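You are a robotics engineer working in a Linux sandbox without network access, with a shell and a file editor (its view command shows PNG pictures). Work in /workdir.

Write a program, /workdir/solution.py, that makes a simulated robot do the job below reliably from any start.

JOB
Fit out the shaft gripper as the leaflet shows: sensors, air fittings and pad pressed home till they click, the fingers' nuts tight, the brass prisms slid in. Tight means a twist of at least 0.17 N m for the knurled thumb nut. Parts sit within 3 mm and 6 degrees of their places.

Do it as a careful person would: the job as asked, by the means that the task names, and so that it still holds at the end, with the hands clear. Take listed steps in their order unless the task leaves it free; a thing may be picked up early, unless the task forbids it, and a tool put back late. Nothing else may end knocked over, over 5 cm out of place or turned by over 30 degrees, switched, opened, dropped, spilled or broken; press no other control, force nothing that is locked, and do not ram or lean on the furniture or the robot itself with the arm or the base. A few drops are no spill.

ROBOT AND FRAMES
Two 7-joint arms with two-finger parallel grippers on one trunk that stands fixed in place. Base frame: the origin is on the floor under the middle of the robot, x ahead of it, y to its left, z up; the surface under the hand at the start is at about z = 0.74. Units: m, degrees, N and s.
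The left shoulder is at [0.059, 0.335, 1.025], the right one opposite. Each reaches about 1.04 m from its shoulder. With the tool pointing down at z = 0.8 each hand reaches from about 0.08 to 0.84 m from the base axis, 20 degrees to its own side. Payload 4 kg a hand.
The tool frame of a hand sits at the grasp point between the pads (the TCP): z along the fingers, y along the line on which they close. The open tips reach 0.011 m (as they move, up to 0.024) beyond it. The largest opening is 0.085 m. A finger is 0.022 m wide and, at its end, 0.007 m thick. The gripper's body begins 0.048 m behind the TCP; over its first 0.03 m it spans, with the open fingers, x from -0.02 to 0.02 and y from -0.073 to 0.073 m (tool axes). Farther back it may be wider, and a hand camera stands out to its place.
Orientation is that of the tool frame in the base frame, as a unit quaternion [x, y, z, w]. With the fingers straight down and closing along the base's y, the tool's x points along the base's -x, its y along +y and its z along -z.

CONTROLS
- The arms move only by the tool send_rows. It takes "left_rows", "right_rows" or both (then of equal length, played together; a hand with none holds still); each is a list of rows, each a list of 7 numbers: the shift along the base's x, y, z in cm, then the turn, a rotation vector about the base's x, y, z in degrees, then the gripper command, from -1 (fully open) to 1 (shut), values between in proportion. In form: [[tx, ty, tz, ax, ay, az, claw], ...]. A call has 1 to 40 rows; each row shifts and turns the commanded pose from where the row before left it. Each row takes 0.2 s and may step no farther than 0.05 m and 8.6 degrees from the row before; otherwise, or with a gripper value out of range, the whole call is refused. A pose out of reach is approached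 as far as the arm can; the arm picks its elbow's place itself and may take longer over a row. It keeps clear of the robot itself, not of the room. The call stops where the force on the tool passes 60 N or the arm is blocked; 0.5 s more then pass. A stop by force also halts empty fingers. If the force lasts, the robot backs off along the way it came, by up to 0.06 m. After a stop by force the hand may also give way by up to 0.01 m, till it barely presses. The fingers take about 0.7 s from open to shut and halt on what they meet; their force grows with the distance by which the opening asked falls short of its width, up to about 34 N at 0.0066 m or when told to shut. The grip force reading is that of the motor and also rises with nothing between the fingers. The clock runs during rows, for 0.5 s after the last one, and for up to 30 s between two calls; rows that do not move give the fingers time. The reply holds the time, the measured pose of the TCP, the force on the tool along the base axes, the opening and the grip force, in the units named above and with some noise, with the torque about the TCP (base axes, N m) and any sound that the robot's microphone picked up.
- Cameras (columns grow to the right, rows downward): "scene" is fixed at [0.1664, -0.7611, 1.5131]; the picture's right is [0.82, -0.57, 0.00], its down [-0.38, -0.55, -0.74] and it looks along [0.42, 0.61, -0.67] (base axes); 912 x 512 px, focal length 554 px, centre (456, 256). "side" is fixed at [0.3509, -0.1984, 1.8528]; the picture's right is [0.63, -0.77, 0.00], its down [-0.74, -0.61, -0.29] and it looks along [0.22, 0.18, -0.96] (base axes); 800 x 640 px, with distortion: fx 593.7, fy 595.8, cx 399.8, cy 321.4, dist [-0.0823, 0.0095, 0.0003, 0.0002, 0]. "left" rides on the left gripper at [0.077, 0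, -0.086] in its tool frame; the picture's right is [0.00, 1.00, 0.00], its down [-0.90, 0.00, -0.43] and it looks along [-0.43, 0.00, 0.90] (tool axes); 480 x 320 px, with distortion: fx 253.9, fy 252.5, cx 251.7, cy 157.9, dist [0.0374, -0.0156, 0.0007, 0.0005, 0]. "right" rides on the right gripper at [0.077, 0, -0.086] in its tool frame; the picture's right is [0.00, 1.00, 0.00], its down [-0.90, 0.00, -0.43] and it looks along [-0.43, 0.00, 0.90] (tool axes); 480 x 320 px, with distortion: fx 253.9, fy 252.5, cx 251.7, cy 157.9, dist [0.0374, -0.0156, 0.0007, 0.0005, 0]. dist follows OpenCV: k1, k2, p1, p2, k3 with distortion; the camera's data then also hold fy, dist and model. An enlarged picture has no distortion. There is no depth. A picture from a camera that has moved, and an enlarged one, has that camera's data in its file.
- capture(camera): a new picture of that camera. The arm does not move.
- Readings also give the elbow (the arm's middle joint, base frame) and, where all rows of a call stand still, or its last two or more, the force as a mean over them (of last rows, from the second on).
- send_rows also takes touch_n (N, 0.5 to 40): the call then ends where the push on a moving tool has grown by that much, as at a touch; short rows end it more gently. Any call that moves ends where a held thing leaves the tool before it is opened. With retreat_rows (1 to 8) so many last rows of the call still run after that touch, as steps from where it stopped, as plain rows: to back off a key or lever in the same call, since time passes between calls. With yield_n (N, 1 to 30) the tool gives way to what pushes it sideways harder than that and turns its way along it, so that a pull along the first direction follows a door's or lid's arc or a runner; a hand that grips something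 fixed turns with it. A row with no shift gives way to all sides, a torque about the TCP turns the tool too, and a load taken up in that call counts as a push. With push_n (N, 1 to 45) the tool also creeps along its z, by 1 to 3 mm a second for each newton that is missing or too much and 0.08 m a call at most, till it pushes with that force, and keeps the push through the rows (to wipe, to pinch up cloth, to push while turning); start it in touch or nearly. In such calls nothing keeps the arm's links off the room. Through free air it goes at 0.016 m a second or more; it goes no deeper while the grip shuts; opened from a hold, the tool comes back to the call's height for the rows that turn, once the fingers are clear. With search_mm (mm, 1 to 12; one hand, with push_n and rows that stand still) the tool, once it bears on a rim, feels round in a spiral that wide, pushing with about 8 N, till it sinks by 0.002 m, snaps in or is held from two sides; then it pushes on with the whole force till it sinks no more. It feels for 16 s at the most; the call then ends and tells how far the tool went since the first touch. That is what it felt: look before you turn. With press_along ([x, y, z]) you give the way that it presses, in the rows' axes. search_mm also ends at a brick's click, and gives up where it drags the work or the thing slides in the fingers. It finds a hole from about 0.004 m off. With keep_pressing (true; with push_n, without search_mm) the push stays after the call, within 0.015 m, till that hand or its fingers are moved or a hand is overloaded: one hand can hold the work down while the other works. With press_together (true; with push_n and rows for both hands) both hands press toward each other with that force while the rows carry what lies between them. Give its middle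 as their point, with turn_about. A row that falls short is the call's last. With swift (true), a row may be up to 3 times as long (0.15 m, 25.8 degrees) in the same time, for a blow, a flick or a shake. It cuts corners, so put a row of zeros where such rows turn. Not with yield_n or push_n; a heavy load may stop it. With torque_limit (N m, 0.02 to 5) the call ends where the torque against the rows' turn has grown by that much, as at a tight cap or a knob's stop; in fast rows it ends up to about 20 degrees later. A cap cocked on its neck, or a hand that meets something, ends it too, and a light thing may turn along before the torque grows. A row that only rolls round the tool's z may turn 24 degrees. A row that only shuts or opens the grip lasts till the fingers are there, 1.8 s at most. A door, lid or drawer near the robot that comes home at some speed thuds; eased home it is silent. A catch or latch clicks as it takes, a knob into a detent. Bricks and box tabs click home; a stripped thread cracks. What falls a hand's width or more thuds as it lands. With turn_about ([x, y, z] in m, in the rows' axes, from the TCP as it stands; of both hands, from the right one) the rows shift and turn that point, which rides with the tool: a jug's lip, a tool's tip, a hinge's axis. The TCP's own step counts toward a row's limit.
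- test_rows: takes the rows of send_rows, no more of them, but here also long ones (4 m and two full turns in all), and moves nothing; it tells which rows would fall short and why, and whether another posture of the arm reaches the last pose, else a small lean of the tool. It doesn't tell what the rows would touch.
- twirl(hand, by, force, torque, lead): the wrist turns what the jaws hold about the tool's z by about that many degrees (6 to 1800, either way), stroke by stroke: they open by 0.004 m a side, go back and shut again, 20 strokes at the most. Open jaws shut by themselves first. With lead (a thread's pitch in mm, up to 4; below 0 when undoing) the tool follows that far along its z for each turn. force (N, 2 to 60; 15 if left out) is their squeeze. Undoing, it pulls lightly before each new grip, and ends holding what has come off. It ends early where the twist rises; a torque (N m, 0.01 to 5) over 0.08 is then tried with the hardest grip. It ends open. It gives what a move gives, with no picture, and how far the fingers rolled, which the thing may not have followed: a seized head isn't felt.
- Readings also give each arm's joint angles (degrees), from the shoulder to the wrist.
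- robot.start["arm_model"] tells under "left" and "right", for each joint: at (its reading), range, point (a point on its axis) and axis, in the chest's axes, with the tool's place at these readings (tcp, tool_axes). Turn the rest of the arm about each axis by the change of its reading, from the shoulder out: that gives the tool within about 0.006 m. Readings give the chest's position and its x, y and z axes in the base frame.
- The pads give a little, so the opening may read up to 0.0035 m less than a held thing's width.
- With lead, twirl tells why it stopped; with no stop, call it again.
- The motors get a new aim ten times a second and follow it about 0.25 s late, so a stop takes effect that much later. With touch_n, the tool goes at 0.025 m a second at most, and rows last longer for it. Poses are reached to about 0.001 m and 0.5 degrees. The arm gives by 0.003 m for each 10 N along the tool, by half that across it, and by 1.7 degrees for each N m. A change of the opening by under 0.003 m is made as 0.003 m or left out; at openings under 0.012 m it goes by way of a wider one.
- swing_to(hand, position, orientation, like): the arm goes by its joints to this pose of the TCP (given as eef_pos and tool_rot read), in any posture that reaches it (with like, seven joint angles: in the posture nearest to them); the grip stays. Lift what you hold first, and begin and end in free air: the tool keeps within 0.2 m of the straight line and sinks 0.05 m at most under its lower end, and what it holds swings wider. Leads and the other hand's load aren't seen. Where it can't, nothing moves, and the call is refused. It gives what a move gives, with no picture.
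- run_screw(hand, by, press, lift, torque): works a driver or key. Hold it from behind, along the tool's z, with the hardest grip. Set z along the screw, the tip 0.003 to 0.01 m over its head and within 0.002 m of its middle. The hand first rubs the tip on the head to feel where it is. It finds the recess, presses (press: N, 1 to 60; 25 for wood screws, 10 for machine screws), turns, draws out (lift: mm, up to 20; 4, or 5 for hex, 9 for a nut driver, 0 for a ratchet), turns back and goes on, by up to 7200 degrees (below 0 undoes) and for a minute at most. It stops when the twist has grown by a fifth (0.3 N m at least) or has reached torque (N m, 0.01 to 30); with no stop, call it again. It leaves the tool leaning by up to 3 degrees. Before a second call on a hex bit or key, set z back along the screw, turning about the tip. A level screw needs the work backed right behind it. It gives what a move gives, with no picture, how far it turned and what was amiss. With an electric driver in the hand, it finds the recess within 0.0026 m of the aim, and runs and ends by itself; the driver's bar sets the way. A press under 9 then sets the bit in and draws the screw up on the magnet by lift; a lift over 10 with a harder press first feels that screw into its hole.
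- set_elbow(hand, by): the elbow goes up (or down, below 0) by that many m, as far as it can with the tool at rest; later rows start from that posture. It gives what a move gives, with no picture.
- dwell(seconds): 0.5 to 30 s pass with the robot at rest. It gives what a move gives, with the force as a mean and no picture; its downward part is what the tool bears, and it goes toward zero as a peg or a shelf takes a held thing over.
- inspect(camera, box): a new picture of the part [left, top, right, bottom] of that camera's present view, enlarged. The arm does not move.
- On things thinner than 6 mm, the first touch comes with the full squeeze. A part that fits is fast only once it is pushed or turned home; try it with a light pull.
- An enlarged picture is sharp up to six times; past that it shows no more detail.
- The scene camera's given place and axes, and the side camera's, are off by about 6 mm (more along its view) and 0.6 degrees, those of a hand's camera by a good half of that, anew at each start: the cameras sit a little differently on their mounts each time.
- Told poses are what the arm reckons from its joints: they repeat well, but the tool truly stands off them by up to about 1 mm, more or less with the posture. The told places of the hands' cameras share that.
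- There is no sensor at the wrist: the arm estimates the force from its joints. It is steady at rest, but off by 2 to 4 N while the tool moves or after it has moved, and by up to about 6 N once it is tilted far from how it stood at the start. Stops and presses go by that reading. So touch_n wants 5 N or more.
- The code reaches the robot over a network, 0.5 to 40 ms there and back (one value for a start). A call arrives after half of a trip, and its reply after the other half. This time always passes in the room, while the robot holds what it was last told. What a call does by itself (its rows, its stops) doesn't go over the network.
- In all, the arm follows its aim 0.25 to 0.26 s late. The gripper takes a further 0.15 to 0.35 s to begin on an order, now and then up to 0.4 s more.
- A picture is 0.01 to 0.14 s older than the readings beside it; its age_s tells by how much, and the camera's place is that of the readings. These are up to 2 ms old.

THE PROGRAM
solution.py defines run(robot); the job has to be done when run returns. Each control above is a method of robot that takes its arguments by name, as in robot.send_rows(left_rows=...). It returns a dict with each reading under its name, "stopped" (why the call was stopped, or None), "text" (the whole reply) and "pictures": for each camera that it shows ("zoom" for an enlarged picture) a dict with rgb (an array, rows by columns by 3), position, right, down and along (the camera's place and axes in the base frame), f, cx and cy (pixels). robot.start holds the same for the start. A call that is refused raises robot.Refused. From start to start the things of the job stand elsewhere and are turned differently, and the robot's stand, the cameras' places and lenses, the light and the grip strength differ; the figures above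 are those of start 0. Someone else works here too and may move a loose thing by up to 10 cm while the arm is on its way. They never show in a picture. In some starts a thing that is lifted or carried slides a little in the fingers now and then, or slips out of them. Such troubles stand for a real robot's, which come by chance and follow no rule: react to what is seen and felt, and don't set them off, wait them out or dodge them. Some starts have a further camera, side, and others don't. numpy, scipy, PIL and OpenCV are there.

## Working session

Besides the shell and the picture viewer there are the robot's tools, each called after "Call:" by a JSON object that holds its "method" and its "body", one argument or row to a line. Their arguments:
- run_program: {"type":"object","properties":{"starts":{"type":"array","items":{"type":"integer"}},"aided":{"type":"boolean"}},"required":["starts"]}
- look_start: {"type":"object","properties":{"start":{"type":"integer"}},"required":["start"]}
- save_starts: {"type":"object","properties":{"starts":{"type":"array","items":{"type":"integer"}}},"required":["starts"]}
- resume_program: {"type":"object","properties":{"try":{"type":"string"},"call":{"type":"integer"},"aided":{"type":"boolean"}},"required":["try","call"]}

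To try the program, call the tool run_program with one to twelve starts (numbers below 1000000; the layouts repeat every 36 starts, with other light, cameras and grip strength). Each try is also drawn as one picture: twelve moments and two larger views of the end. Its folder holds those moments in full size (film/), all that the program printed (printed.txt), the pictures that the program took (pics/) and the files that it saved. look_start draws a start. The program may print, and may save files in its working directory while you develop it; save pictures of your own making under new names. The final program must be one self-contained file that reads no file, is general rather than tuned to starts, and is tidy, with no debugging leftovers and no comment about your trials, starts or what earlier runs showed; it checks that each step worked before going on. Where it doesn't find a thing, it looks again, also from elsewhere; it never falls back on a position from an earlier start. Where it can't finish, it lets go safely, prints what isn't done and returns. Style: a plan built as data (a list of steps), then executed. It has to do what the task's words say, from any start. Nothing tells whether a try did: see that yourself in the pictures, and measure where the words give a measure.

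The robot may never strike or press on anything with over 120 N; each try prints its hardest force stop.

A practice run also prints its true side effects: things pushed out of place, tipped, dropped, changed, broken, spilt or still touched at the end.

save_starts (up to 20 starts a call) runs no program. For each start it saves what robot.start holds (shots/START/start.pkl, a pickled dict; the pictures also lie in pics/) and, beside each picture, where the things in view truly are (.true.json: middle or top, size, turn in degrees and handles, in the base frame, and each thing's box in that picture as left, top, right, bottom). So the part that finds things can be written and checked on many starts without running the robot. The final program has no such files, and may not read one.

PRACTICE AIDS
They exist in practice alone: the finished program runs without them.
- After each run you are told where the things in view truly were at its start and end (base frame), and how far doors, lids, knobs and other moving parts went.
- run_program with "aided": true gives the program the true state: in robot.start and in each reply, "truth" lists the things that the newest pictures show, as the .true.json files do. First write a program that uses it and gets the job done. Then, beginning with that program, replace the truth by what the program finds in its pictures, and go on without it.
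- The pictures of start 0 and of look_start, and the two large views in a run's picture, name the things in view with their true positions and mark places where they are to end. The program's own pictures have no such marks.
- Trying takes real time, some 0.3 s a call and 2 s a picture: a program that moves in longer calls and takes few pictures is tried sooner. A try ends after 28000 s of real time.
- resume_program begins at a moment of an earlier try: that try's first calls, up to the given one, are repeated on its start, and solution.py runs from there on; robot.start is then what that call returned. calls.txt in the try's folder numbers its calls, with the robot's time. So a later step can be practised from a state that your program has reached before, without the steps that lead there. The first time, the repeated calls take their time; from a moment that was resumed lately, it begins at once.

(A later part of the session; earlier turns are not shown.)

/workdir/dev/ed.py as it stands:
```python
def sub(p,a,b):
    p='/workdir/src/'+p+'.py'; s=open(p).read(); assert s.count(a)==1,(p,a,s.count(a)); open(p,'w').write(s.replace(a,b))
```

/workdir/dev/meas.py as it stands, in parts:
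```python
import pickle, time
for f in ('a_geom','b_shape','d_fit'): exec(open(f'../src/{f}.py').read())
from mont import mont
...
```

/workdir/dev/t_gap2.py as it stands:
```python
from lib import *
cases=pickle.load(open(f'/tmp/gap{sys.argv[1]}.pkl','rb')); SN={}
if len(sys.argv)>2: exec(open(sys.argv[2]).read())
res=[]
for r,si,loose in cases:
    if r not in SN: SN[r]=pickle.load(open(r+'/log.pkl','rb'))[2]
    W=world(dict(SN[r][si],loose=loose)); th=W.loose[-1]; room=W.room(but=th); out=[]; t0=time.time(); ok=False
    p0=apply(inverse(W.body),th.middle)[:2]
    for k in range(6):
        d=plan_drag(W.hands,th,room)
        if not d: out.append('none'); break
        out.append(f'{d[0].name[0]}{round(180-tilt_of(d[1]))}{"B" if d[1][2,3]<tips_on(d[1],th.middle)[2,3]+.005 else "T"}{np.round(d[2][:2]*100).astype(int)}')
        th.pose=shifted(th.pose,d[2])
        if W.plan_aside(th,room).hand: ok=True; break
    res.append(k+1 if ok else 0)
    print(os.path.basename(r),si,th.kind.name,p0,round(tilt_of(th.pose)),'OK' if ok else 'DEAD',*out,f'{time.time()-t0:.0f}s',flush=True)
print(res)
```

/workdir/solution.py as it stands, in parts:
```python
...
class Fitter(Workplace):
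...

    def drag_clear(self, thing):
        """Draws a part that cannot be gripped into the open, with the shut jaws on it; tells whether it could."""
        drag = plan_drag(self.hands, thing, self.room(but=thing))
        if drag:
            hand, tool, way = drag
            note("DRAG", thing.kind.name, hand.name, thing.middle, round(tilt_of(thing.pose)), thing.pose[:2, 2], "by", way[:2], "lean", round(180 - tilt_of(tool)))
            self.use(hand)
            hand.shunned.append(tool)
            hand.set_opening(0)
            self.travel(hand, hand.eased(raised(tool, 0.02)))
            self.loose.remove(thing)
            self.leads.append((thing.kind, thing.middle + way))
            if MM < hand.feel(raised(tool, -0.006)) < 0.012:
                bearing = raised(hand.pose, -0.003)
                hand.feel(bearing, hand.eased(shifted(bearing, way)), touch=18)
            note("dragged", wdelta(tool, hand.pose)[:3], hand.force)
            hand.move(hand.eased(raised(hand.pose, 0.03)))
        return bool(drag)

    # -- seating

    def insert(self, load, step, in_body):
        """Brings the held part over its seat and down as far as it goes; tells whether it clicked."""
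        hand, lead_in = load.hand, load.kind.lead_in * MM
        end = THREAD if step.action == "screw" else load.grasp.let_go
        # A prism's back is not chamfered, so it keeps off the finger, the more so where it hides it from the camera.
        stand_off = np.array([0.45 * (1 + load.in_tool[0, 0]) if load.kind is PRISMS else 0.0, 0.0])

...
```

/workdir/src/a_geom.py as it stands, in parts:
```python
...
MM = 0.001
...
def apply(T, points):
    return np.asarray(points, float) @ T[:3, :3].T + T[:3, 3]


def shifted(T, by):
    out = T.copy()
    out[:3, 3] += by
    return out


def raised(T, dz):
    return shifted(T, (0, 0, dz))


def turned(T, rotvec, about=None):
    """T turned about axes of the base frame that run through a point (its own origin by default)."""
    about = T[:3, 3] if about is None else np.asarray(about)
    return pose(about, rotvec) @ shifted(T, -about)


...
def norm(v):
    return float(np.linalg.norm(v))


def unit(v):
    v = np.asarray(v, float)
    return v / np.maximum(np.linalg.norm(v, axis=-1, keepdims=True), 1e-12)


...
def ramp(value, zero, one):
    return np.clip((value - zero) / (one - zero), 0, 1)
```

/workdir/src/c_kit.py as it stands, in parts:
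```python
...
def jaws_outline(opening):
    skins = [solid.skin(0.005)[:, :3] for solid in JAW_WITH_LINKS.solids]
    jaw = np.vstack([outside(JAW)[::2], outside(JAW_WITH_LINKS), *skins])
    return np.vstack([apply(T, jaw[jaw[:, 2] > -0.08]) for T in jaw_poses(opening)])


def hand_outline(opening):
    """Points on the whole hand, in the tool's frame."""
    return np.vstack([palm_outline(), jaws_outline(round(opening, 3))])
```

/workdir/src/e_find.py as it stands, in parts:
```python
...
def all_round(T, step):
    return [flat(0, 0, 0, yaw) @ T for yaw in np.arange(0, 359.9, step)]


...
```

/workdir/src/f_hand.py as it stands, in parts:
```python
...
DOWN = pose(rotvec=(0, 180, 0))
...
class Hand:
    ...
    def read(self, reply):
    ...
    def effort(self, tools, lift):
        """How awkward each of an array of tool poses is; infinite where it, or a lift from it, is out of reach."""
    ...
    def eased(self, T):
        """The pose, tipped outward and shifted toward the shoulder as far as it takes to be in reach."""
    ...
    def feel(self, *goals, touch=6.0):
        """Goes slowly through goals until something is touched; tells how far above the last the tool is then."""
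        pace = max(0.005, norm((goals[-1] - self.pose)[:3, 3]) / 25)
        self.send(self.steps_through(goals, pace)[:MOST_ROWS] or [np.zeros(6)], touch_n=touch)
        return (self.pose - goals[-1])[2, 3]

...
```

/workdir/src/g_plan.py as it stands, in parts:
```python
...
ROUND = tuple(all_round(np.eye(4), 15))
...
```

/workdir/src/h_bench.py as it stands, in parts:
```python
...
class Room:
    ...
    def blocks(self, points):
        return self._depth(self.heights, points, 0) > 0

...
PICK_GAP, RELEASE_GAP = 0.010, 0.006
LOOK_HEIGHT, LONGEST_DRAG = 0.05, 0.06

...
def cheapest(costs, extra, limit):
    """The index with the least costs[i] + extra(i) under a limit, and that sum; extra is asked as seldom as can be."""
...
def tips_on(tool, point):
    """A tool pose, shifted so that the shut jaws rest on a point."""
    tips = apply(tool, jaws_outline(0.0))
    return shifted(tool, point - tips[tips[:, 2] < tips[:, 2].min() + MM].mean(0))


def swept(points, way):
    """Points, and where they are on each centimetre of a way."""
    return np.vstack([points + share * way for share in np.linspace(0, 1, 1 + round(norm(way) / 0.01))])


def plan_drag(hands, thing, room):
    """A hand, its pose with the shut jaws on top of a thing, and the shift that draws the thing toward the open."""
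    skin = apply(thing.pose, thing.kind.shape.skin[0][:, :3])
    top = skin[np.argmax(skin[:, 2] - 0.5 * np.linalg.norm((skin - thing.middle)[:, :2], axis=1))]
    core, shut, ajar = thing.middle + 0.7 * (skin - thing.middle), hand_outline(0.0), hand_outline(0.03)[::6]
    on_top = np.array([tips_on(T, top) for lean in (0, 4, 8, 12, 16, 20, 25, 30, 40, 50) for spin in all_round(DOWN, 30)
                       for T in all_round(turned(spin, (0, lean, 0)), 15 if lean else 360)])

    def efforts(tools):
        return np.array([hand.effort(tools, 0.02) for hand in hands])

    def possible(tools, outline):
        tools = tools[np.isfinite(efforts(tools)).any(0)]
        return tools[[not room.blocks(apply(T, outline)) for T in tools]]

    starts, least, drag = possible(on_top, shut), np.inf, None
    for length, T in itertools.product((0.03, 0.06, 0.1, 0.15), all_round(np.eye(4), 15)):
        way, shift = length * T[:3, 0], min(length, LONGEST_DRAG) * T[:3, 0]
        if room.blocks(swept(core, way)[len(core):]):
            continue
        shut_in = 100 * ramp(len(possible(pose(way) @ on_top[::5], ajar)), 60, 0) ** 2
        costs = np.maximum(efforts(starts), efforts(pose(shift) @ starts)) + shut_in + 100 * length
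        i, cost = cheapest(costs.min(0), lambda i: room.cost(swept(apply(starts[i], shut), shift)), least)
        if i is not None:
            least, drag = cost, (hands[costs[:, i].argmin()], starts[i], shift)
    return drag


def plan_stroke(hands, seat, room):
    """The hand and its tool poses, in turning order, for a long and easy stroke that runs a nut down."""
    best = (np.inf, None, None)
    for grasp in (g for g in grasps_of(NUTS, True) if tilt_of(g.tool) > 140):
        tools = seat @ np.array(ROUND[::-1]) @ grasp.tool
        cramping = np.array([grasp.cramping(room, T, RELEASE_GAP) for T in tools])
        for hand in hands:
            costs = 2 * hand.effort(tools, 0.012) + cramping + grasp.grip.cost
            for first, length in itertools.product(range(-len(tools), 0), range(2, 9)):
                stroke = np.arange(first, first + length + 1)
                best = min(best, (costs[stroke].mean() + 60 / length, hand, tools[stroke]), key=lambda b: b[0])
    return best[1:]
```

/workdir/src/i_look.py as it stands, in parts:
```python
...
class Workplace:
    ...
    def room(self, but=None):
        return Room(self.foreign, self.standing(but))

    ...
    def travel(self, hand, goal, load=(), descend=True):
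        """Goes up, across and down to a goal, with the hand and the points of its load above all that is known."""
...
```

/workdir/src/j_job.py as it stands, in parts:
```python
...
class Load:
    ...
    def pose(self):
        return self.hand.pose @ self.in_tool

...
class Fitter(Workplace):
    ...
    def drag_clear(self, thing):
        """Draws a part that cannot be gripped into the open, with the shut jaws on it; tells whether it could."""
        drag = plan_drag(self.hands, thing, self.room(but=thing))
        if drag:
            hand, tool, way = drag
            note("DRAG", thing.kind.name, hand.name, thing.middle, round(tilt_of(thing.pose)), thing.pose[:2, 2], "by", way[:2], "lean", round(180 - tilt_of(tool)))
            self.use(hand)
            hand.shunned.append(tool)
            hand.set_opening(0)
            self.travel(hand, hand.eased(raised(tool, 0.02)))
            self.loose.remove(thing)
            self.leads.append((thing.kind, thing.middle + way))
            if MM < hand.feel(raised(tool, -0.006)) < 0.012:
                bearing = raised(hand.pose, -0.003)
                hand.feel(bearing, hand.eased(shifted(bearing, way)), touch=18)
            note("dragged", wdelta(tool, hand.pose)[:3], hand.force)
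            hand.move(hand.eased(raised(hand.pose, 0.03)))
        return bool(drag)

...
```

```bash
cd /workdir/dev; python - <<'EOF'
from ed import sub
s=open('../src/h_bench.py').read()
a=s.index('def plan_drag('); b=s.index('def plan_stroke(')
new='''def tips_behind(tool, skin, heading):
    """A tool pose with the shut jaws on a thing, shifted back and down so that they catch behind its top."""
    lower, level = raised(tool, -CATCH), skin[:, 2].max()
    tips = apply(lower, jaws_outline(0.0))
    tips, crest = tips[tips[:, 2] < level + MM], skin[skin[:, 2] > tips[:, 2].min() - MM]
    return shifted(lower, ((crest @ heading).min() - (tips @ heading).max() - 2 * MM) * heading)


def plan_drag(hands, thing, room):
    """A hand, the lowest pose of its shut jaws behind or on a thing, and the shift that draws it toward the open."""
    skin = apply(thing.pose, thing.kind.shape.skin[0][:, :3])
    top = skin[np.argmax(skin[:, 2] - 0.5 * np.linalg.norm((skin - thing.middle)[:, :2], axis=1))]
    core, shut, ajar = thing.middle + 0.7 * (skin - thing.middle), hand_outline(0.0), hand_outline(0.03)[::6]
    on_top = np.array([tips_on(T, top) for lean in (0, 4, 8, 12, 16, 20, 25, 30, 40, 50) for spin in all_round(DOWN, 30)
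                       for T in all_round(turned(spin, (0, lean, 0)), 15 if lean else 360)])

    def efforts(tools):
        return np.array([hand.effort(tools, 0.02) for hand in hands])

    def possible(tools, outline):
        tools = tools[np.isfinite(efforts(tools)).any(0)]
        return tools[[not room.blocks(apply(T, outline)) for T in tools]]

    touching, least, drag = possible(on_top, shut), np.inf, None
    sliding_off = np.repeat([0, 30 if thing.kind.round else -10], len(touching))
    for length, turn in itertools.product((0.03, 0.06, 0.1, 0.15), ROUND):
        way, shift = length * turn[:3, 0], min(length, LONGEST_DRAG) * turn[:3, 0]
        if not len(touching) or room.blocks(swept(core, way)[len(core):]):
            continue
        shut_in = 100 * ramp(len(possible(pose(way) @ on_top[::5], ajar)), 60, 0) ** 2
        starts = np.array([tips_behind(T, skin, unit(way)) for T in touching] + list(touching))
        costs = np.maximum(efforts(starts), efforts(pose(shift) @ starts)) + sliding_off + shut_in + 100 * length
        i, cost = cheapest(costs.min(0), lambda i: room.cost(swept(apply(starts[i], shut), shift)), least)
        if i is not None:
            least, drag = cost, (hands[costs[:, i].argmin()], raised(starts[i], -CATCH * (i >= len(touching))), shift)
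    return drag


'''
open('../src/h_bench.py','w').write((s[:a]+new+s[b:]).replace('LOOK_HEIGHT, LONGEST_DRAG = 0.05, 0.06','LOOK_HEIGHT, LONGEST_DRAG, CATCH = 0.05, 0.06, 0.007'))
sub('j_job','''            self.travel(hand, hand.eased(raised(tool, 0.02)))
''','''            self.travel(hand, hand.eased(raised(tool, 0.025)))
''')
sub('j_job','''            if MM < hand.feel(raised(tool, -0.006)) < 0.012:
                bearing = raised(hand.pose, -0.003)
''','''            short = hand.feel(tool)
            if short < 2 * CATCH:
                bearing = raised(hand.pose, -min(short, 0.003))
''')
sub('j_job','Draws a part that cannot be gripped into the open, with the shut jaws on it; tells whether it could.','Draws a part that cannot be gripped toward the open with the shut jaws; tells whether it could.')
EOF
sed -i 's/"B" if d\[1\]\[2,3\]<tips_on(d\[1\],th.middle)\[2,3\]+.005/"B" if norm((d[1]-tips_on(d[1],th.middle))[:2,3])>.011/' t_gap2.py
(timeout 550 python t_gap2.py 0) > o1.txt & timeout 550 python t_gap2.py 4 > o2.txt; wait; cat o1.txt o2.txt | grep -v "DEAD none" | cut -c1-150
```

```text
031_start76 17 prism [0.087 0.017] 90 OK l4T[1 3] 3s
031_start76 15 prism [ 0.093 -0.129] 90 OK r8T[-1 -3] 5s
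026_start62 16 prism [ 0.086 -0.01 ] 90 OK l4T[2 6] 2s
026_start64 15 prism [ 0.11  -0.014] 90 OK r8T[ 2 -3] 3s
026_start70 16 prism [ 0.093 -0.093] 90 OK r25B[-2 -6] 1s
031_start78 8 finger [ 0.17  -0.075] 137 OK r12T[0 3] r12T[-1  3] 12s
026_start70 13 thumb nut [0.097 0.076] 67 OK l20T[0 6] 2s
031_start82 13 thumb nut [0.097 0.038] 180 OK l30B[ 2 -3] 4s
026_start64 13 thumb nut [ 0.163 -0.07 ] 67 OK r25T[-1  3] 2s
026_start62 16 prism [0.093 0.086] 90 OK l4T[0 3] l0T[1 3] 9s
031_start80 1 sensor [ 0.144 -0.189] 90 OK r16B[ 0 -3] 8s
031_start78 12 thumb nut [-0.118  0.094] 67 OK r0B[0 3] 9s
026_start64 11 thumb nut [0.083 0.028] 67 OK l16T[2 6] 3s
031_start82 16 prism [0.155 0.064] 90 OK l16T[-3  0] 4s
026_start70 18 prism [ 0.12 -0.11] 90 OK r25T[-2 -6] 1s
026_start70 15 prism [ 0.116 -0.1  ] 0 OK r25T[-2 -6] 1s
026_start68 4 throttle valve [0.078 0.056] 90 OK r12B[0 6] 4s
026_start62 11 thumb nut [0.08  0.016] 67 OK l8T[1 3] l30B[ 0 -3] l4T[1 3] 10s
031_start80 15 prism [0.091 0.041] 90 OK l4T[1 3] l12T[1 3] 3s
026_start68 8 finger [ 0.107 -0.02 ] 90 OK r12B[-1 -3] 1s
026_start64 12 thumb nut [ 0.086 -0.041] 67 OK r30B[ 0 -3] 3s
031_start76 12 thumb nut [-0.107 -0.179] 67 OK l8B[-2 -3] 7s
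026_start70 17 prism [0.086 0.104] 90 OK l12T[0 3] 1s
031_start82 15 prism [0.118 0.039] 90 OK l12T[1 3] 2s
031_start76 18 prism [0.089 0.029] 90 OK l4T[1 3] 1s
026_start64 12 thumb nut [0.089 0.057] 0 OK l25B[0 3] 2s
031_start78 18 prism [0.103 0.082] 90 OK r8T[-1  3] 3s
026_start70 14 thumb nut [0.078 0.086] 67 OK l20T[0 6] 1s
026_start68 9 finger [0.108 0.069] 0 OK r16B[-1  3] 2s
[1, 0, 1, 1, 1, 1, 2, 1, 1, 1, 2, 1, 0, 1, 1, 1, 1, 1, 1, 0, 3, 2, 1, 1, 1, 1, 1, 1, 1, 1, 0, 1, 1]
031_start82 14 thumb nut [0.008 0.101] 90 OK l4T[-1  3] 24s
026_start68 15 prism [-0.004 -0.089] 0 OK r0T[ 0 -3] 4s
026_start66 14 thumb nut [-0.022  0.012] 0 OK l4T[-3 -1] 5s
026_start62 11 thumb nut [-0.004  0.091] 0 OK l0T[1 3] 24s
031_start78 18 prism [-0.002 -0.094] 90 OK r0T[-1 -3] 3s
026_start64 3 throttle valve [-0.03   0.002] 90 OK r8T[-3 -2] 25s
026_start64 13 thumb nut [0.039 0.014] 67 OK r8T[3 0] 3s
026_start62 15 prism [-0.032 -0.011] 0 OK r0T[-2  2] 3s
026_start62 12 thumb nut [ 0.003 -0.098] 67 OK l0T[ 0 -3] 23s
026_start70 14 thumb nut [-0.043  0.001] 67 OK l12B[-3  1] 6s
026_start70 12 thumb nut [ 0.001 -0.095] 90 OK r8T[-2 -3] 9s
031_start78 16 prism [-0.045  0.013] 90 OK l40T[-3 -1] 1s
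026_start70 13 thumb nut [0.03  0.012] 0 OK r25T[ 3 -1] l16B[3 0] 3s
031_start80 13 thumb nut [-0.004  0.094] 90 OK l0T[0 3] 21s
031_start82 16 prism [ 0.051 -0.008] 90 OK r4T[3 0] r4T[ 0 -3] 6s
026_start62 15 prism [-0.032  0.005] 90 OK r0T[-3  0] 3s
026_start70 2 sensor [0.001 0.1  ] 90 OK l0T[0 3] 14s
031_start78 18 prism [-0.054 -0.004] 90 OK l50B[-3  0] 1s
031_start78 15 prism [ 0.041 -0.007] 90 OK r0T[3 1] r0T[ 3 -2] 7s
026_start70 12 thumb nut [ 0.053 -0.007] 0 OK l16B[3 0] 3s
031_start82 18 prism [-0.033 -0.012] 90 OK l0T[-3  1] 2s
026_start68 14 thumb nut [ 0.03  -0.012] 90 OK r16T[3 1] r8B[ 3 -1] 6s
026_start66 12 thumb nut [0.035 0.011] 0 OK l20T[3 0] 6s
026_start70 14 thumb nut [-0.041 -0.   ] 67 OK l0T[-3  1] 4s
026_start66 13 thumb nut [-0.035  0.01 ] 67 OK l0T[-3  0] 6s
026_start64 18 prism [-0.005 -0.094] 90 OK r0T[ 0 -3] 3s
026_start64 17 prism [-0.033 -0.002] 90 OK r4T[-3  1] 2s
031_start78 15 prism [-0.04  -0.009] 90 OK r0T[-3  1] 2s
031_start80 18 prism [-0.052 -0.007] 90 OK l40T[-3  1] 1s
026_start62 17 prism [-0.051 -0.005] 90 OK r0T[-3  1] 2s
031_start76 14 thumb nut [0.001 0.088] 67 OK l0T[1 3] 17s
031_start80 18 prism [ 0.    -0.104] 90 OK r0T[-2 -3] 3s
031_start82 15 prism [-0.051 -0.002] 90 OK l0T[-3  0] 1s
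026_start70 3 throttle valve [-0.005 -0.093] 90 OK r20T[-1 -3] 9s
031_start78 13 thumb nut [ 0.034 -0.012] 0 OK r8T[2 2] 4s
031_start78 18 prism [-0.041 -0.006] 90 OK l4T[-3  0] 1s
026_start62 16 prism [-0.034 -0.003] 90 OK r0T[-3  1] r0T[-3 -1] 2s
031_start80 11 thumb nut [0.025 0.009] 0 OK r8T[ 3 -1] 5s
026_start62 11 thumb nut [-0.036  0.008] 67 OK r0T[-3  0] 7s
026_start62 16 prism [ 0.005 -0.104] 90 OK r0T[-2 -3] 3s
026_start66 13 thumb nut [-0.004  0.091] 180 OK l4T[2 3] 20s
026_start70 6 silencer [ 0.042 -0.008] 92 OK l20B[-3 -1] 3s
031_start78 12 thumb nut [-0.   -0.09] 90 OK r0T[-1 -3] 12s
031_start82 12 thumb nut [-0.004  0.1  ] 67 OK l0T[0 3] 21s
026_start70 14 thumb nut [ 0.006 -0.097] 90 OK l16T[-2 -3] 7s
026_start64 13 thumb nut [ 0.051 -0.002] 67 OK r0B[ 3 -1] 3s
031_start76 14 thumb nut [-0.03  0.  ] 90 OK l4T[-3  0] 4s
026_start70 18 prism [-0.046 -0.012] 90 OK r8T[-3  1] l8T[-3  1] 3s
031_start82 13 thumb nut [-0.045  0.002] 90 OK l0T[-3  0] 6s
031_start78 18 prism [-0.031 -0.01 ] 0 OK r0T[-3  1] 2s
031_start80 11 thumb nut [0.005 0.094] 90 OK l0T[-1  3] 18s
026_start70 15 prism [-0.037  0.006] 90 DEAD l0T[-3  0] l0T[ 3 -1] l0T[-3  1] l0T[ 3 -1] l0T[-3  1] l0T[ 3 -1] 6s
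031_start82 16 prism [-0.031  0.004] 90 OK l0T[-3  0] 1s
031_start82 15 prism [-0.03   0.009] 90 OK l0T[-3  0] 1s
026_start70 11 thumb nut [0.036 0.004] 0 OK l16T[3 0] l16B[3 0] 3s
031_start82 15 prism [-0.053  0.005] 90 OK l4B[-3 -1] 1s
026_start66 11 thumb nut [-0.024  0.009] 67 OK l8T[-3 -2] l0B[-3  0] 11s
[1, 0, 0, 1, 1, 1, 1, 1, 1, 1, 1, 1, 1, 1, 2, 0, 1, 2, 1, 1, 1, 0, 2, 1, 1, 0, 0, 2, 1, 0, 1, 1, 0, 1, 1, 1, 1, 1, 0, 0, 0, 1, 0, 1, 1, 0, 1, 1, 0, 1,
```

```bash
cd /workdir/dev; python - <<'EOF'
old=open('../solution.py').read()
def swap(f,a0,a1,b):
    s=open(f'../src/{f}.py').read()
    s=s[:s.index(a0)]+old[old.index(a1):old.index(b)]+s[s.index(b):]
    open(f'../src/{f}.py','w').write(s.replace('LOOK_HEIGHT, LONGEST_DRAG, CATCH = 0.05, 0.06, 0.007','LOOK_HEIGHT, LONGEST_DRAG = 0.05, 0.06'))
swap('h_bench','def tips_behind(','def plan_drag(','def plan_stroke(')
swap('j_job','    def drag_clear(','    def drag_clear(','    # -- seating')
EOF
cd ..; cp solution.py /tmp/sol034.py; python build.py full gap; diff solution.py /tmp/sol034.py && echo same; python build.py; cat src/b_shape.py src/d_fit.py src/e_find.py | grep -v "^\s*note(" 
```

```text
2245 lines
same
2134 lines


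# ---------------------------------------------------------------- shapes made of convex solids

class Solid:
    """A convex solid: its corners, its face planes and its sharp edges."""

    def __init__(self, corners_mm, colour, edges=True):
        self.corners = np.asarray(corners_mm, float) * MM
        self.colour = colour
        hull = ConvexHull(self.corners)
        self.planes = np.unique(np.round(hull.equations, 7), axis=0)
        self.triangles, self.facing = self.corners[hull.simplices], hull.equations[:, :3]
        self.edges = []
        if edges:
            on = np.abs(self.corners @ self.planes[:, :3].T + self.planes[:, 3]) < 1e-6
            for i, j in itertools.combinations(hull.vertices, 2):
                normals = self.planes[on[i] & on[j], :3]
                if len(normals) > 1 and (normals @ normals.T).min() < 0.97:
                    self.edges.append((self.corners[i], self.corners[j]))

    def skin(self, spacing):
        """Points spread over the surface with their normals, as rows of six numbers."""
        a, b, c = self.triangles.transpose(1, 0, 2)
        area = np.cumsum(np.linalg.norm(np.cross(b - a, c - a), axis=1)) / 2
        which = np.searchsorted(area, np.arange(spacing ** 2 / 2, area[-1], spacing ** 2))
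        uv = np.outer(np.arange(1, len(which) + 1), (0.7549, 0.5698)) % 1
        uv = np.where(uv.sum(1, keepdims=True) > 1, 1 - uv, uv)
        return np.c_[a[which] + uv[:, :1] * (b - a)[which] + uv[:, 1:] * (c - a)[which], self.facing[which]]

    def distance(self, points):
        """Below 0 inside; outside, a lower bound of the distance."""
        return (points @ self.planes[:, :3].T + self.planes[:, 3]).max(-1)

    def hides(self, eye, points, grow):
        """Which of the points lie behind the solid, seen from the eye."""
        at_eye = self.planes[:, :3] @ eye + self.planes[:, 3] - grow
        rate = (points - eye) @ self.planes[:, :3].T
        rate[np.abs(rate) < 1e-12] = 1e-12
        cross = -at_eye / rate
        return np.where(rate < 0, cross, 0).max(1) < np.where(rate > 0, cross, 1).min(1)


def box(x0, x1, y0, y1, z0, z1, colour, edges=True):
    return Solid(list(itertools.product((x0, x1), (y0, y1), (z0, z1))), colour, edges)


def extrusion(profile_xz, y0, y1, colour):
    return Solid([(x, y, z) for x, z in profile_xz for y in (y0, y1)], colour)


def bevelled_post(x, y, half_x, half_y, bevel, z0, z1, colour):
    outline = [(sx * a, sy * b) for sx in (-1, 1) for sy in (-1, 1)
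               for a, b in ((half_x, half_y - bevel), (half_x - bevel, half_y))]
    return Solid([(x + a, y + b, z) for a, b in outline for z in (z0, z1)], colour)


class Lathe(Solid):
    """A convex turned solid about a vertical axis, from its (radius, height) profile."""

    def __init__(self, profile_mm, colour, x=0.0, y=0.0, sides=20):
        angles = np.arange(sides) * 2 * np.pi / sides
        super().__init__([(x + r * np.cos(a), y + r * np.sin(a), z) for r, z in profile_mm for a in angles],
                         colour, edges=False)
        self.axis = np.array([x, y]) * MM
        self.profile = np.asarray(profile_mm, float) * MM

    def outline(self, eye):
        """The straight parts of the silhouette, as pairs of end points."""
        to_eye = eye[:2] - self.axis
        for (r0, z0), (r1, z1) in zip(self.profile, self.profile[1:]):
            cosine = (r0 + (r1 - r0) * (eye[2] - z0) / (z1 - z0)) / max(norm(to_eye), 1e-9)
            if abs(cosine) < 0.98:
                for side in (-1, 1):
                    a = np.arctan2(to_eye[1], to_eye[0]) + side * np.arccos(cosine)
                    way = np.array([np.cos(a), np.sin(a)])
                    yield np.r_[self.axis + r0 * way, z0], np.r_[self.axis + r1 * way, z1]


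def along_lines(lines, spacing):
    """Points on straight lines with their directions, as rows of six numbers."""
    rows = [np.zeros((0, 6))]
    for a, b in lines:
        n = max(1, int(round(norm(b - a) / spacing)))
        rows.append(np.c_[a + np.outer((np.arange(n) + 0.5) / n, b - a), np.tile(unit(b - a), (n, 1))])
    return np.vstack(rows)


def along_ring(x, y, z, radius, spacing):
    n = max(8, int(2 * np.pi * radius / spacing))
    a = (np.arange(n) + 0.5) * 2 * np.pi / n
    return np.c_[x + radius * np.cos(a), y + radius * np.sin(a), np.full(n, z), -np.sin(a), np.cos(a), np.zeros(n)]


class Shape:
    """A rigid thing: convex solids, and holes' rims as (x, y, z, radius) in mm."""

    def __init__(self, solids, rims=(), spacing=0.8):
        self.solids, self.rims = solids, np.reshape(rims, (-1, 4)) * MM
        self.spacing = spacing * MM
        self.corners = np.vstack([s.corners for s in solids])
        self.corners = self.corners[ConvexHull(self.corners).vertices]
        self.middle = (self.corners.min(0) + self.corners.max(0)) / 2
        self.radius = np.linalg.norm(self.corners - self.middle, axis=1).max()
        rings = [(*s.axis, z, r) for s in solids if isinstance(s, Lathe) for r, z in s.profile]
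        samples = np.vstack([along_lines([e for s in solids for e in s.edges], self.spacing)]
                            + [along_ring(*ring, self.spacing) for ring in rings])
        self.samples = np.vstack([samples[self._sharp(samples)]]
                                 + [along_ring(*rim, self.spacing) for rim in self.rims])

    @cached_property
    def skin(self):
        """Points on the outer surface with their normals, and the colour at each."""
        patches = [s.skin(3 * self.spacing) for s in self.solids]
        rows = np.vstack(patches)
        colours = np.repeat([s.colour for s in self.solids], [len(p) for p in patches])
        outer = self.distance(rows[:, :3] + 0.2 * MM * rows[:, 3:]) > 0
        return rows[outer], colours[outer]

    def skin_seen_from(self, eye):
        rows, colours = self.skin
        seen = (unit(eye - rows[:, :3]) * rows[:, 3:]).sum(1) > 0.2
        seen[seen] = ~self.hides(eye, rows[seen, :3], -0.06 * MM)
        return rows[seen], colours[seen]

    def _sharp(self, samples):
        """Drops the seams at which two solids join flush."""
        u = unit(np.cross(samples[:, 3:], (0.31, 0.57, 0.76)))
        v = np.cross(samples[:, 3:], u)
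        a = np.arange(24) * np.pi / 12
        around = samples[:, None, :3] + 0.15 * MM * (u[:, None] * np.cos(a)[:, None] + v[:, None] * np.sin(a)[:, None])
        share = (self.distance(around) < 1e-7).mean(1)
        return (np.abs(share - 0.5) > 0.02) & (share < 0.95)

    def distance(self, points):
        return np.min([s.distance(points) for s in self.solids], axis=0)

    def depth_of(self, points):
        """How deep the deepest of some points is inside, leaving out those in a hole."""
        for x, y, _, radius in self.rims:
            points = points[(np.hypot(points[:, 0] - x, points[:, 1] - y) > radius + MM) | (self.distance(points) > 0)]
        return -self.distance(points).min(initial=1.0)

    def hides(self, eye, points, grow):
        hidden = np.zeros(len(points), bool)
        rays = unit(points - eye)
        near = np.linalg.norm(np.cross(rays, self.middle - eye), axis=1) < self.radius + max(grow, 0) + MM
        for s in self.solids if near.any() else ():
            test = np.flatnonzero(near & ~hidden)
            hidden[test] = s.hides(eye, points[test], grow)
        return hidden

    def edges_seen_from(self, eye, thin=1):
        lines = [line for s in self.solids if isinstance(s, Lathe) for line in s.outline(eye)]
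        samples = np.vstack([self.samples, along_lines(lines, self.spacing)])[::thin]
        return samples[~self.hides(eye, samples[:, :3], -0.06 * MM)]


# ---------------------------------------------------------------- pictures, and shapes fitted to their edges

class View:
    """An undistorted picture of a hand's camera, with the tool's pose and the jaws' opening at that time."""

    def __init__(self, picture, tool, camera_in_tool, opening):
        self.rgb = np.asarray(picture["rgb"], np.float32)
        self.f = float(picture["f"])
        self.centre = np.array([picture["cx"], picture["cy"]]) - 0.5
        self.tool, self.opening = tool, opening
        self.camera = tool @ camera_in_tool
        self.eye = self.camera[:3, 3]
        self.covers = [(JAW_WITH_LINKS, tool @ jaw) for jaw in jaw_poses(opening)]
        self.maps = None
        self._blurred = {}

    def lighten(self):
        """Drops what can be worked out again."""
        self.rgb, self.maps, self._blurred = np.uint8(self.rgb), None, {}

    def pixels(self, in_camera):
        return self.f * in_camera[..., :2] / np.maximum(in_camera[..., 2:], 0.01) + self.centre

    def project(self, points):
        return self.pixels(apply(inverse(self.camera), points))

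    def inside(self, pixels, border=2.0):
        return ((pixels > border) & (pixels < np.array(self.rgb.shape[1::-1]) - 1 - border)).all(-1)

    def on_level(self, pixels, z):
        rays = np.c_[(np.atleast_2d(pixels) - self.centre) / self.f, np.ones(len(np.atleast_2d(pixels)))]
        rays = rays @ self.camera[:3, :3].T
        return self.eye + rays * ((z - self.eye[2]) / np.minimum(rays[:, 2:], -0.05))

    def colours(self, pixels, blur=0.6):
        if blur not in self._blurred:
            self._blurred[blur] = cv2.GaussianBlur(self.rgb, (0, 0), blur)
        return lookup(self._blurred[blur], pixels)

    def covered(self, covers=()):
        """The pixels that the jaws and the given things take up."""
        mask = np.zeros(self.rgb.shape[:2], np.uint8)
        for shape, T in self.covers + list(covers):
            for solid in shape.solids:
                outline = cv2.convexHull(np.round(self.project(apply(T, solid.corners))).astype(np.int32))
                cv2.fillConvexPoly(mask, outline, 1)
        return cv2.dilate(mask, np.ones((5, 5))) > 0

    def unhidden(self, points, covers=()):
        """Which points of the base frame are in the picture and not behind the jaws or the given things."""
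        free = self.inside(self.project(points))
        for shape, T in list(self.covers) + list(covers):
            to_shape = inverse(T)
            test = np.flatnonzero(free)
            free[test] = ~shape.hides(apply(to_shape, self.eye), apply(to_shape, points[test]), 0.7 * MM)
        return free


def lookup(image, pixels):
    """The picture's values at fractional pixels, an array of any shape with 2 as its last size."""
    flat_pixels = pixels.reshape(-1, 2).astype(np.float32)
    count = len(flat_pixels)
    grid = np.zeros(((count // 1024 + 1) * 1024, 2), np.float32)
    grid[:count] = flat_pixels
    values = cv2.remap(image, grid.reshape(-1, 1024, 2), None, cv2.INTER_LINEAR, borderMode=cv2.BORDER_REPLICATE)
    return values.reshape(-1, *image.shape[2:])[:count].reshape(pixels.shape[:-1] + image.shape[2:])


class Matches:
    """For the visible edges of a shape, the nearest clear edges of a picture."""

    def __init__(self, view, shape, in_camera, reach, covers=()):
        samples = shape.edges_seen_from(inverse(in_camera)[:3, 3])
        in_sight = view.unhidden(apply(view.camera @ in_camera, samples[:, :3]), covers)
        samples, self.in_sight = samples[in_sight], in_sight.sum() / max(len(in_sight), 1)
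        self.view, self.points = view, samples[:, :3]
        self.scale = view.f * MM / max(apply(in_camera, shape.middle)[2], 0.05)
        at = view.pixels(apply(in_camera, self.points))
        run = view.pixels(apply(in_camera, self.points + 0.1 * MM * samples[:, 3:])) - at
        self.length = np.linalg.norm(run, axis=1) * shape.spacing / (0.1 * MM)
        tangent = unit(run)
        self.normal = tangent[:, ::-1] * (1, -1)
        self.reach = float(np.clip(reach * self.scale, 2.0, 60.0))
        steps = np.arange(-int(self.reach) - 2, int(self.reach) + 3)
        line = at[:, None] + steps[:, None] * self.normal[:, None]
        colour = sum(view.colours(line + s * tangent[:, None]) for s in (-1.5, 0, 1.5)) / 3
        slope = np.linalg.norm(colour[:, 2:] - colour[:, :-2], axis=-1)
        contrast = slope / (colour[:, 1:-1].mean(-1) + 60)
        peak = (slope[:, 1:-1] >= slope[:, :-2]) & (slope[:, 1:-1] > slope[:, 2:])
        clear = np.clip((contrast[:, 1:-1] - 0.04) / 0.16, 0, 1) * peak
        merit = (clear + 0.3 * contrast[:, 1:-1] * peak) * np.exp(-(steps[2:-2] / self.reach) ** 2)
        k, rows = merit.argmax(1), np.arange(len(at))
        before, top, after = slope[rows, k], slope[rows, k + 1], slope[rows, k + 2]
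        fraction = np.clip(0.5 * (after - before) / np.maximum(2 * top - before - after, 1e-6), -0.5, 0.5)
        self.offset = steps[2:-2][k] + fraction
        self.target = at + self.offset[:, None] * self.normal
        self.clear = clear[rows, k]

    def residuals(self, in_camera):
        return ((self.view.pixels(apply(in_camera, self.points)) - self.target) * self.normal).sum(1)

    def weights(self, residuals, tight):
        spread = max(0.6, self.reach * tight)
        return self.clear * np.minimum(self.length / 8, 1) / (spread ** 2 + residuals ** 2)

    def support(self):
        """The share of the visible edges, by length, that the picture bears out."""
        near = np.exp(-(self.offset / max(1.2, 0.3 * self.scale)) ** 2)
        return float((np.minimum(3 * self.clear, 1) * near) @ self.length / max(self.length.sum(), 1.0))


def support_of(matches):
    return float(np.average([m.support() for m in matches], weights=[m.in_sight + 0.01 for m in matches]))


def fit_edges(sightings, poses_of, sigma, reaches, start=None):
    """Finds the numbers x that lay shapes on the pictures' edges.

    sightings lists (view, shape, things that may hide it); poses_of(x) gives each shape's pose in its camera;
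    sigma is how far each number may stray from 0; reaches (mm) is how far each round looks for an edge.
    """
    sigma = np.asarray(sigma, float)
    x = np.zeros(len(sigma)) if start is None else np.array(start, float)
    for reach in reaches:
        matches = [Matches(view, shape, T, reach, covers) for (view, shape, covers), T in zip(sightings, poses_of(x))]

        def residuals(at):
            return np.concatenate([m.residuals(T) for m, T in zip(matches, poses_of(at))])

        r = residuals(x)
        J = np.stack([(residuals(x + d) - r) / 1e-3 for d in np.diag(sigma * 1e-3)], axis=1)
        cuts = np.cumsum([len(m.points) for m in matches])[:-1]
        step = np.zeros(len(x))
        for tight in (1.0, 0.5, 0.25, 0.15, 0.15):
            w = np.concatenate([m.weights(e, tight) for m, e in zip(matches, np.split(r + J @ step, cuts))])
            step = -np.linalg.solve(J.T @ (J * w[:, None]) + np.eye(len(x)), J.T @ (w * r) + x / sigma)
        x = x + step * sigma
    return x, [Matches(view, shape, T, reaches[-1], covers) for (view, shape, covers), T in zip(sightings, poses_of(x))]


# ---------------------------------------------------------------- finding things in a picture

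def colour_maps(view):
    """For each colour of the kit, how well each pixel has it (0 to 1)."""
    if view.maps is None:
        rgb = cv2.GaussianBlur(view.rgb, (0, 0), 0.7)
        hue, sat, value = cv2.split(cv2.cvtColor(rgb / 255, cv2.COLOR_RGB2HSV))
        greenness = (rgb[..., 1] - rgb[..., 0]) / (rgb[..., 1] + 10)

        def tint(low, high, saturation):
            off = np.abs(wrap(hue - (low + high) / 2)) - (high - low) / 2
            return ramp(off, 5, 0) * ramp(sat, saturation - 0.1, saturation) * ramp(value, 0.08, 0.14)

        green = tint(85, 190, 0.12) * ramp(greenness, 0.04, 0.1)
        light = value / (np.median(value[green > 0.5]) if (green > 0.5).mean() > 0.1 else 0.55)
        plain = ramp(sat * value, 0.2, 0.12)
        view.maps = {
            "green": green,
            "red": tint(-22, 9, 0.42),
            "orange": tint(10, 32, 0.45),
            "brown": tint(10, 40, 0.3) * ramp(light, 1.6, 1.3),
            "wood": tint(20, 45, 0.25),
            "brass": np.maximum(tint(37, 75, 0.32), ramp(value, 0.88, 0.96)),
            "blue": tint(200, 245, 0.4),
            "black": plain * np.maximum(ramp(light, 0.42, 0.3), ramp(light, 0.85, 0.7) * ramp(greenness, 0.12, 0.06)),
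            "metal": plain * ramp(light, 0.6, 0.8) * ramp(greenness, 0.11, 0.06)}
    return view.maps


def coloured_spots(view, T, skin, covers):
    """Pixels at which a surface should show a telling colour, and those colours. Upright metal mirrors the bench."""
    rows, colours = skin
    points = apply(T, rows[:, :3])
    telling = (colours != "steel") & ((colours != "metal") | (rows[:, 3:] @ T[2, :3] > 0.8))
    telling &= view.unhidden(points, covers)
    return view.project(points[telling]), colours[telling]


def colour_agreement(view, shape, T, covers):
    pixels, colours = coloured_spots(view, T, shape.skin_seen_from(apply(inverse(T), view.eye)), covers)
    maps = colour_maps(view)
    return (sum(lookup(maps[c], pixels[colours == c]).sum() for c in set(colours)) + 1) / (len(colours) + 2)


def depth_inside(mask):
    return cv2.distanceTransform(np.uint8(mask), cv2.DIST_L2, 5)


def unexplained(view, known, widest):
    """The pixels that belong neither to the jaws, nor to known things, nor to something over widest pixels across."""
    wide = depth_inside((colour_maps(view)["green"] < 0.4) & ~(view.covered(known) ^ view.covered())) > widest / 2
    return ~view.covered(known) & (depth_inside(~wide) > widest / 2 + 2)


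def changed(view, earlier, known):
    """The pixels that show something new since an earlier picture from the same place, known things apart."""
    pixels = np.dstack(np.indices(view.rgb.shape[:2])[::-1])
    then = earlier.project(view.on_level(pixels.reshape(-1, 2), TABLE_Z)).reshape(pixels.shape)
    gain = np.log((view.colours(pixels, 1.0) + 20) / (earlier.colours(then, 1.0) + 20.0))
    gain -= np.median(gain, axis=(0, 1))
    new = (np.abs(gain.mean(-1)) + 2 * np.ptp(gain, axis=-1) > 0.25) & (colour_maps(view)["green"] < 0.6)
    new &= earlier.inside(then) & ~view.covered(known)
    return cv2.morphologyEx(np.uint8(new), cv2.MORPH_OPEN, np.ones((3, 3))) > 0


def blobs(view, mask, z, smallest, largest):
    """Where the patches of a mask are, taken at height z, the largest first; sizes are areas in m^2."""
    count, _, stats, middles = cv2.connectedComponentsWithStats(np.uint8(mask))
    places = view.on_level(middles[1:], z) if count > 1 else np.zeros((0, 3))
    areas = stats[1:, cv2.CC_STAT_AREA] * (apply(inverse(view.camera), places)[:, 2] / view.f) ** 2
    wanted = (areas > smallest) & (areas < largest) & view.inside(middles[1:], 15)
    return places[wanted][np.argsort(-areas[wanted])]


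class Matcher:
    """Slides a shape's outline and colours over a picture, shrunk to about a pixel a millimetre at one place."""

    def __init__(self, view, shape, place, radius, pixel):
        self.view, self.shape = view, shape
        per_metre = view.f / max(apply(inverse(view.camera), place)[2], 0.05)
        self.shrink = min(1.0, 1 / (per_metre * pixel))
        self.span = max(1, int(radius * per_metre * self.shrink))
        rgb = cv2.GaussianBlur(self._small(view.rgb), (0, 0), 0.6)
        gy, gx = np.gradient(rgb, axis=(0, 1)) / (rgb.mean(2, keepdims=True) + 60)
        xx, xy, yy = (gx * gx).sum(2), (gx * gy).sum(2), (gy * gy).sum(2)
        strength, angle = ramp(np.sqrt(xx + yy), 0.02, 0.09), 0.5 * np.arctan2(2 * xy, xx - yy)
        maps = {c: self._small(m) for c, m in colour_maps(view).items()}
        for k in range(12):
            response = (strength * np.cos(angle - k * np.pi / 12) ** 8).astype(np.float32)
            maps[k] = cv2.GaussianBlur(cv2.dilate(response, np.ones((3, 3))), (0, 0), 1.0)
        self.layer = {key: i for i, key in enumerate(maps)}
        self.windows = np.lib.stride_tricks.sliding_window_view(
            np.array([np.pad(m, self.span + 1) for m in maps.values()]), (2 * self.span + 1,) * 2, axis=(1, 2))
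        self.aspect = cache(lambda eye: (shape.edges_seen_from(np.array(eye), 3), shape.skin_seen_from(np.array(eye))))

    def _small(self, image):
        return cv2.resize(np.float32(image), None, fx=self.shrink, fy=self.shrink, interpolation=cv2.INTER_AREA)

    def _slide(self, pixels, keys, count):
        chosen = np.linspace(0, len(keys) - 1, min(count, len(keys))).astype(int)
        u, v = ((pixels[chosen] + 0.5) * self.shrink).astype(int).T + 1
        return self.windows[[self.layer[key] for key in keys[chosen]], v, u].sum(0) / max(len(chosen), count / 4)

    def eye_for(self, T):
        return tuple(np.round(apply(inverse(T), self.view.eye), 4))

    def best_shift(self, T, covers):
        """How well the shape in this pose matches at best, and the pixel where its middle then is."""
        view = self.view
        samples, skin = self.aspect(self.eye_for(T))
        samples = samples[view.unhidden(apply(T, samples[:, :3]), covers)]
        at = view.project(apply(T, samples[:, :3]))
        run = view.project(apply(T, samples[:, :3] + MM * samples[:, 3:])) - at
        directions = np.round(np.arctan2(run[:, 0], -run[:, 1]) * 12 / np.pi).astype(int) % 12
        score = self._slide(at, directions, 120) + 0.6 * self._slide(*coloured_spots(view, T, skin, covers), 60)
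        v, u = np.unravel_index(score.argmax(), score.shape)
        return score[v, u], view.project(apply(T, self.shape.middle)) + (np.array([u, v]) - self.span) / self.shrink


@dataclass
class Found:
    pose: np.ndarray
    support: float      # the share of its visible edges that the pictures bear out
    colour: float       # the share of its visible surface that has the right colour
    in_sight: float     # the share of its edges that nothing hides
    length: float       # that of its visible edges, mm

    @property
    def score(self):
        return self.support * min(1.0, 0.3 + self.colour)

    @property
    def evidence(self):
        return (self.score - 0.35) * self.length


def best_of(fits):
    return max(fits, key=lambda found: found.score, default=NOTHING)


NOTHING = Found(np.eye(4), 0.0, 0.0, 0.0, 0.0)
SURE, LIKELY, PASSABLE, FAINT = 0.62, 0.48, 0.4, 0.33
ON_BENCH = (0.01, 0.01, 0.0004, 0.01, 0.01, 8)
ON_SOMETHING = (0.005, 0.005, 0.005, 0.01, 0.01, 5)
ON_SEAT = (4e-4, 4e-4, 0.004, 0.3, 0.3, 1)
FREE = (0.005, 0.005, 0.005, 5, 5, 5)
CLOSING_IN = (3, 2, 1, 0.6, 0.4)


def refine(views, shape, T, sigma, reaches, covers=(), axes=None):
    """Fits one thing to pictures. sigma: how far it may shift (m) and turn (degrees) along the given axes."""
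    frame = pose(apply(T, shape.middle))
    if axes is not None:
        frame[:3, :3] = axes[:3, :3]
    in_frame = inverse(frame) @ T

    def moved(x):
        return frame @ pose(x[:3], x[3:]) @ in_frame

    x, matches = fit_edges([(v, shape, covers) for v in views],
                           lambda x: [inverse(v.camera) @ moved(x) for v in views], sigma, reaches)
    return Found(moved(x), support_of(matches),
                 float(np.mean([colour_agreement(v, shape, moved(x), covers) for v in views])),
                 float(np.mean([m.in_sight for m in matches])), sum(m.length.sum() / m.scale for m in matches))


def best_matches(view, shape, attitudes, place, radius, covers, count, pixel):
    """The poses near a place in which a shape matches best. attitudes are those it may have, apart from x and y."""
    sight = view.project(place)
    if not view.inside(sight):
        return []

    def put(T, pixel_of_middle):
        middle = apply(T, shape.middle)
        return shifted(T, view.on_level(pixel_of_middle, middle[2])[0] - middle)

    matcher = Matcher(view, shape, place, radius, pixel)
    by_aspect = {}
    for _, at, T in sorted(((*matcher.best_shift(put(T, sight), covers), T) for T in attitudes), key=lambda r: -r[0]):
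        by_aspect.setdefault(matcher.eye_for(put(T, sight)), put(T, at))
    return list(by_aspect.values())[:count]


def recognise(view, shape, attitudes, place, radius, covers=(), sigma=ON_BENCH, pixel=MM):
    reaches = np.array([3, 2, 1.2, 0.8, 0.6]) * pixel / MM
    return best_of(refine([view], shape, T, sigma, reaches, covers)
                   for T in best_matches(view, shape, attitudes, place, radius, covers, 3, pixel))


def all_round(T, step):
    return [flat(0, 0, 0, yaw) @ T for yaw in np.arange(0, 359.9, step)]


def spot_body(view):
    """Where the body's four bright slides on their dark deck show best: its pose, up to a half turn."""
    cell, z = 0.004, TABLE_Z + SLIDE_TOP * MM
    xs, ys = np.arange(0.2, 1.1, cell), np.arange(-0.7, 0.7, cell)
    grid = np.stack([*np.meshgrid(xs, ys, indexing="ij"), np.full((len(xs), len(ys)), z)], axis=-1)
    maps, pixels = colour_maps(view), view.project(grid)
    contrast = (maps["metal"] - maps["black"]) * ~view.covered()
    plan_view = np.float32(lookup(np.float32(contrast), pixels) * view.inside(pixels))
    local = np.stack(np.meshgrid(*[np.arange(-34, 35) * cell] * 2, [0], indexing="ij"), axis=-1)[:, :, 0]
    best = (-1.0, None)
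    for yaw in range(-90, 90, 3):
        x, y = np.abs(apply(flat(0, 0, 0, -yaw), local) / MM).transpose(2, 0, 1)[:2]
        pattern = np.float32(2.0 * ((x > 20) & (x < 52) & (y > 30) & (y < 112)) - ((x < 58) & (y < 118)))
        _, score, _, (j, i) = cv2.minMaxLoc(cv2.matchTemplate(plan_view, pattern, cv2.TM_CCORR))
        score /= np.abs(pattern).sum()
        if score > best[0]:
            best = (score, flat(xs[i + 34], ys[j + 34], TABLE_Z, yaw))
    return best[1]


# ---------------------------------------------------------------- finding a part that may lie any way up

@cache
def any_way_up(is_round):
    spins = {tilt: 1 if is_round else max(1, round(24 * np.sin(np.radians(tilt)))) for tilt in range(0, 181, 15)}
    return [T for tilt, count in spins.items() for spin in all_round(np.eye(4), 360 / count)
            for T in all_round(pose(rotvec=(0, tilt, 0)) @ spin, 15)]


def sunk(shape, T, things):
    """How deep a shape would be in the bench or in other things; below 0 it would float."""
    points = apply(T, np.vstack([shape.skin[0][::3, :3], *(solid.corners.mean(0) for solid in shape.solids)]))
    depths = [other.depth_of(apply(inverse(P), points)) for other, P in things
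              if norm(apply(P, other.middle) - apply(T, shape.middle)) < other.radius + shape.radius]
    return max([TABLE_Z - points[:, 2].min()] + depths)


def levelled(kind, T):
    """A part's pose, turned about its middle to the nearest attitude in which it rests on something level."""
    ups = [(T @ turn)[:3, :3] @ rest[2, :3] for turn in kind.alike for rest in rests_of(kind)]
    up = max(ups, key=lambda u: u[2])
    if kind.round:
        axis, tilt = T[:3, 2], angle_between(up, T[:3, 2])
        return turned(T, unit(np.cross(UP, axis)) * (tilt - tilt_of(T)), apply(T, kind.shape.middle))
    return turned(T, least_turn(up, UP), apply(T, kind.shape.middle))


def locate(views, kind, places, covers):
    """The best fit to several pictures of a part near one of some places."""
    shape = kind.shape
    pixel, reaches = shape.radius / 16, np.array([3, 2, 1.5, 1, 0.6])
    covers = [(other, T) for other, T in covers if norm(T[:3, 3] - places[0]) < other.radius + 0.12]

    def likeliest(fits, deepest):
        return sorted((f for f in fits if sunk(shape, f.pose, covers) < deepest), key=lambda f: -f.evidence)

    def jointly(poses, sigma=FREE):
        return (likeliest((refine(views, shape, T, sigma, reaches, covers) for T in poses), 0.005) + [NOTHING])[0]

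    starts = []
    for view in views:
        guesses = []
        for place in places:
            facing = pose(place, least_turn(UP, view.eye - place))
            there = [facing @ T @ pose(-shape.middle) for T in any_way_up(kind.round)]
            guesses += best_matches(view, shape, there, place, shape.radius + 0.005, (), 10 + len(there) // 200, pixel)
        for fit in likeliest((refine([view], shape, T, FREE, reaches * pixel / MM, covers) for T in guesses), 0.03)[:3]:
            ray = unit(apply(fit.pose, shape.middle) - view.eye)
            starts += [shifted(T, depth * MM * ray)
                       for T in (fit.pose, levelled(kind, fit.pose)) for depth in range(-40, 41, 4)]
    best = jointly(T for T in starts if -0.008 < sunk(shape, T, covers) < 0.006)
    if best is NOTHING:
        return best
    best = jointly(turned(best.pose, (x, y, 0), apply(best.pose, shape.middle)) for x in (-8, 0, 8) for y in (-8, 0, 8))
    level = levelled(kind, best.pose)
    lowered = raised(level, TABLE_Z - apply(level, shape.corners)[:, 2].min())
    simpler = jointly([lowered], ON_BENCH), jointly([level], ON_SOMETHING)
    return next((fit for fit in simpler if fit.score > best.score - 0.04), best)
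```

```bash
cd /workdir; python build.py; md5sum solution.py; grep -nE "note\(|keep\(|pickle|open\(|truth" solution.py; awk 'length>120' solution.py; python -m pyflakes solution.py 2>/dev/null; cp solution.py /tmp/final_a.py; df -h /workdir | tail -1
```

```text
2134 lines
50418237fa062ef2af6e6671a9603fd7  solution.py
/dev/vda        252G  7.3G   74G   9% /
```

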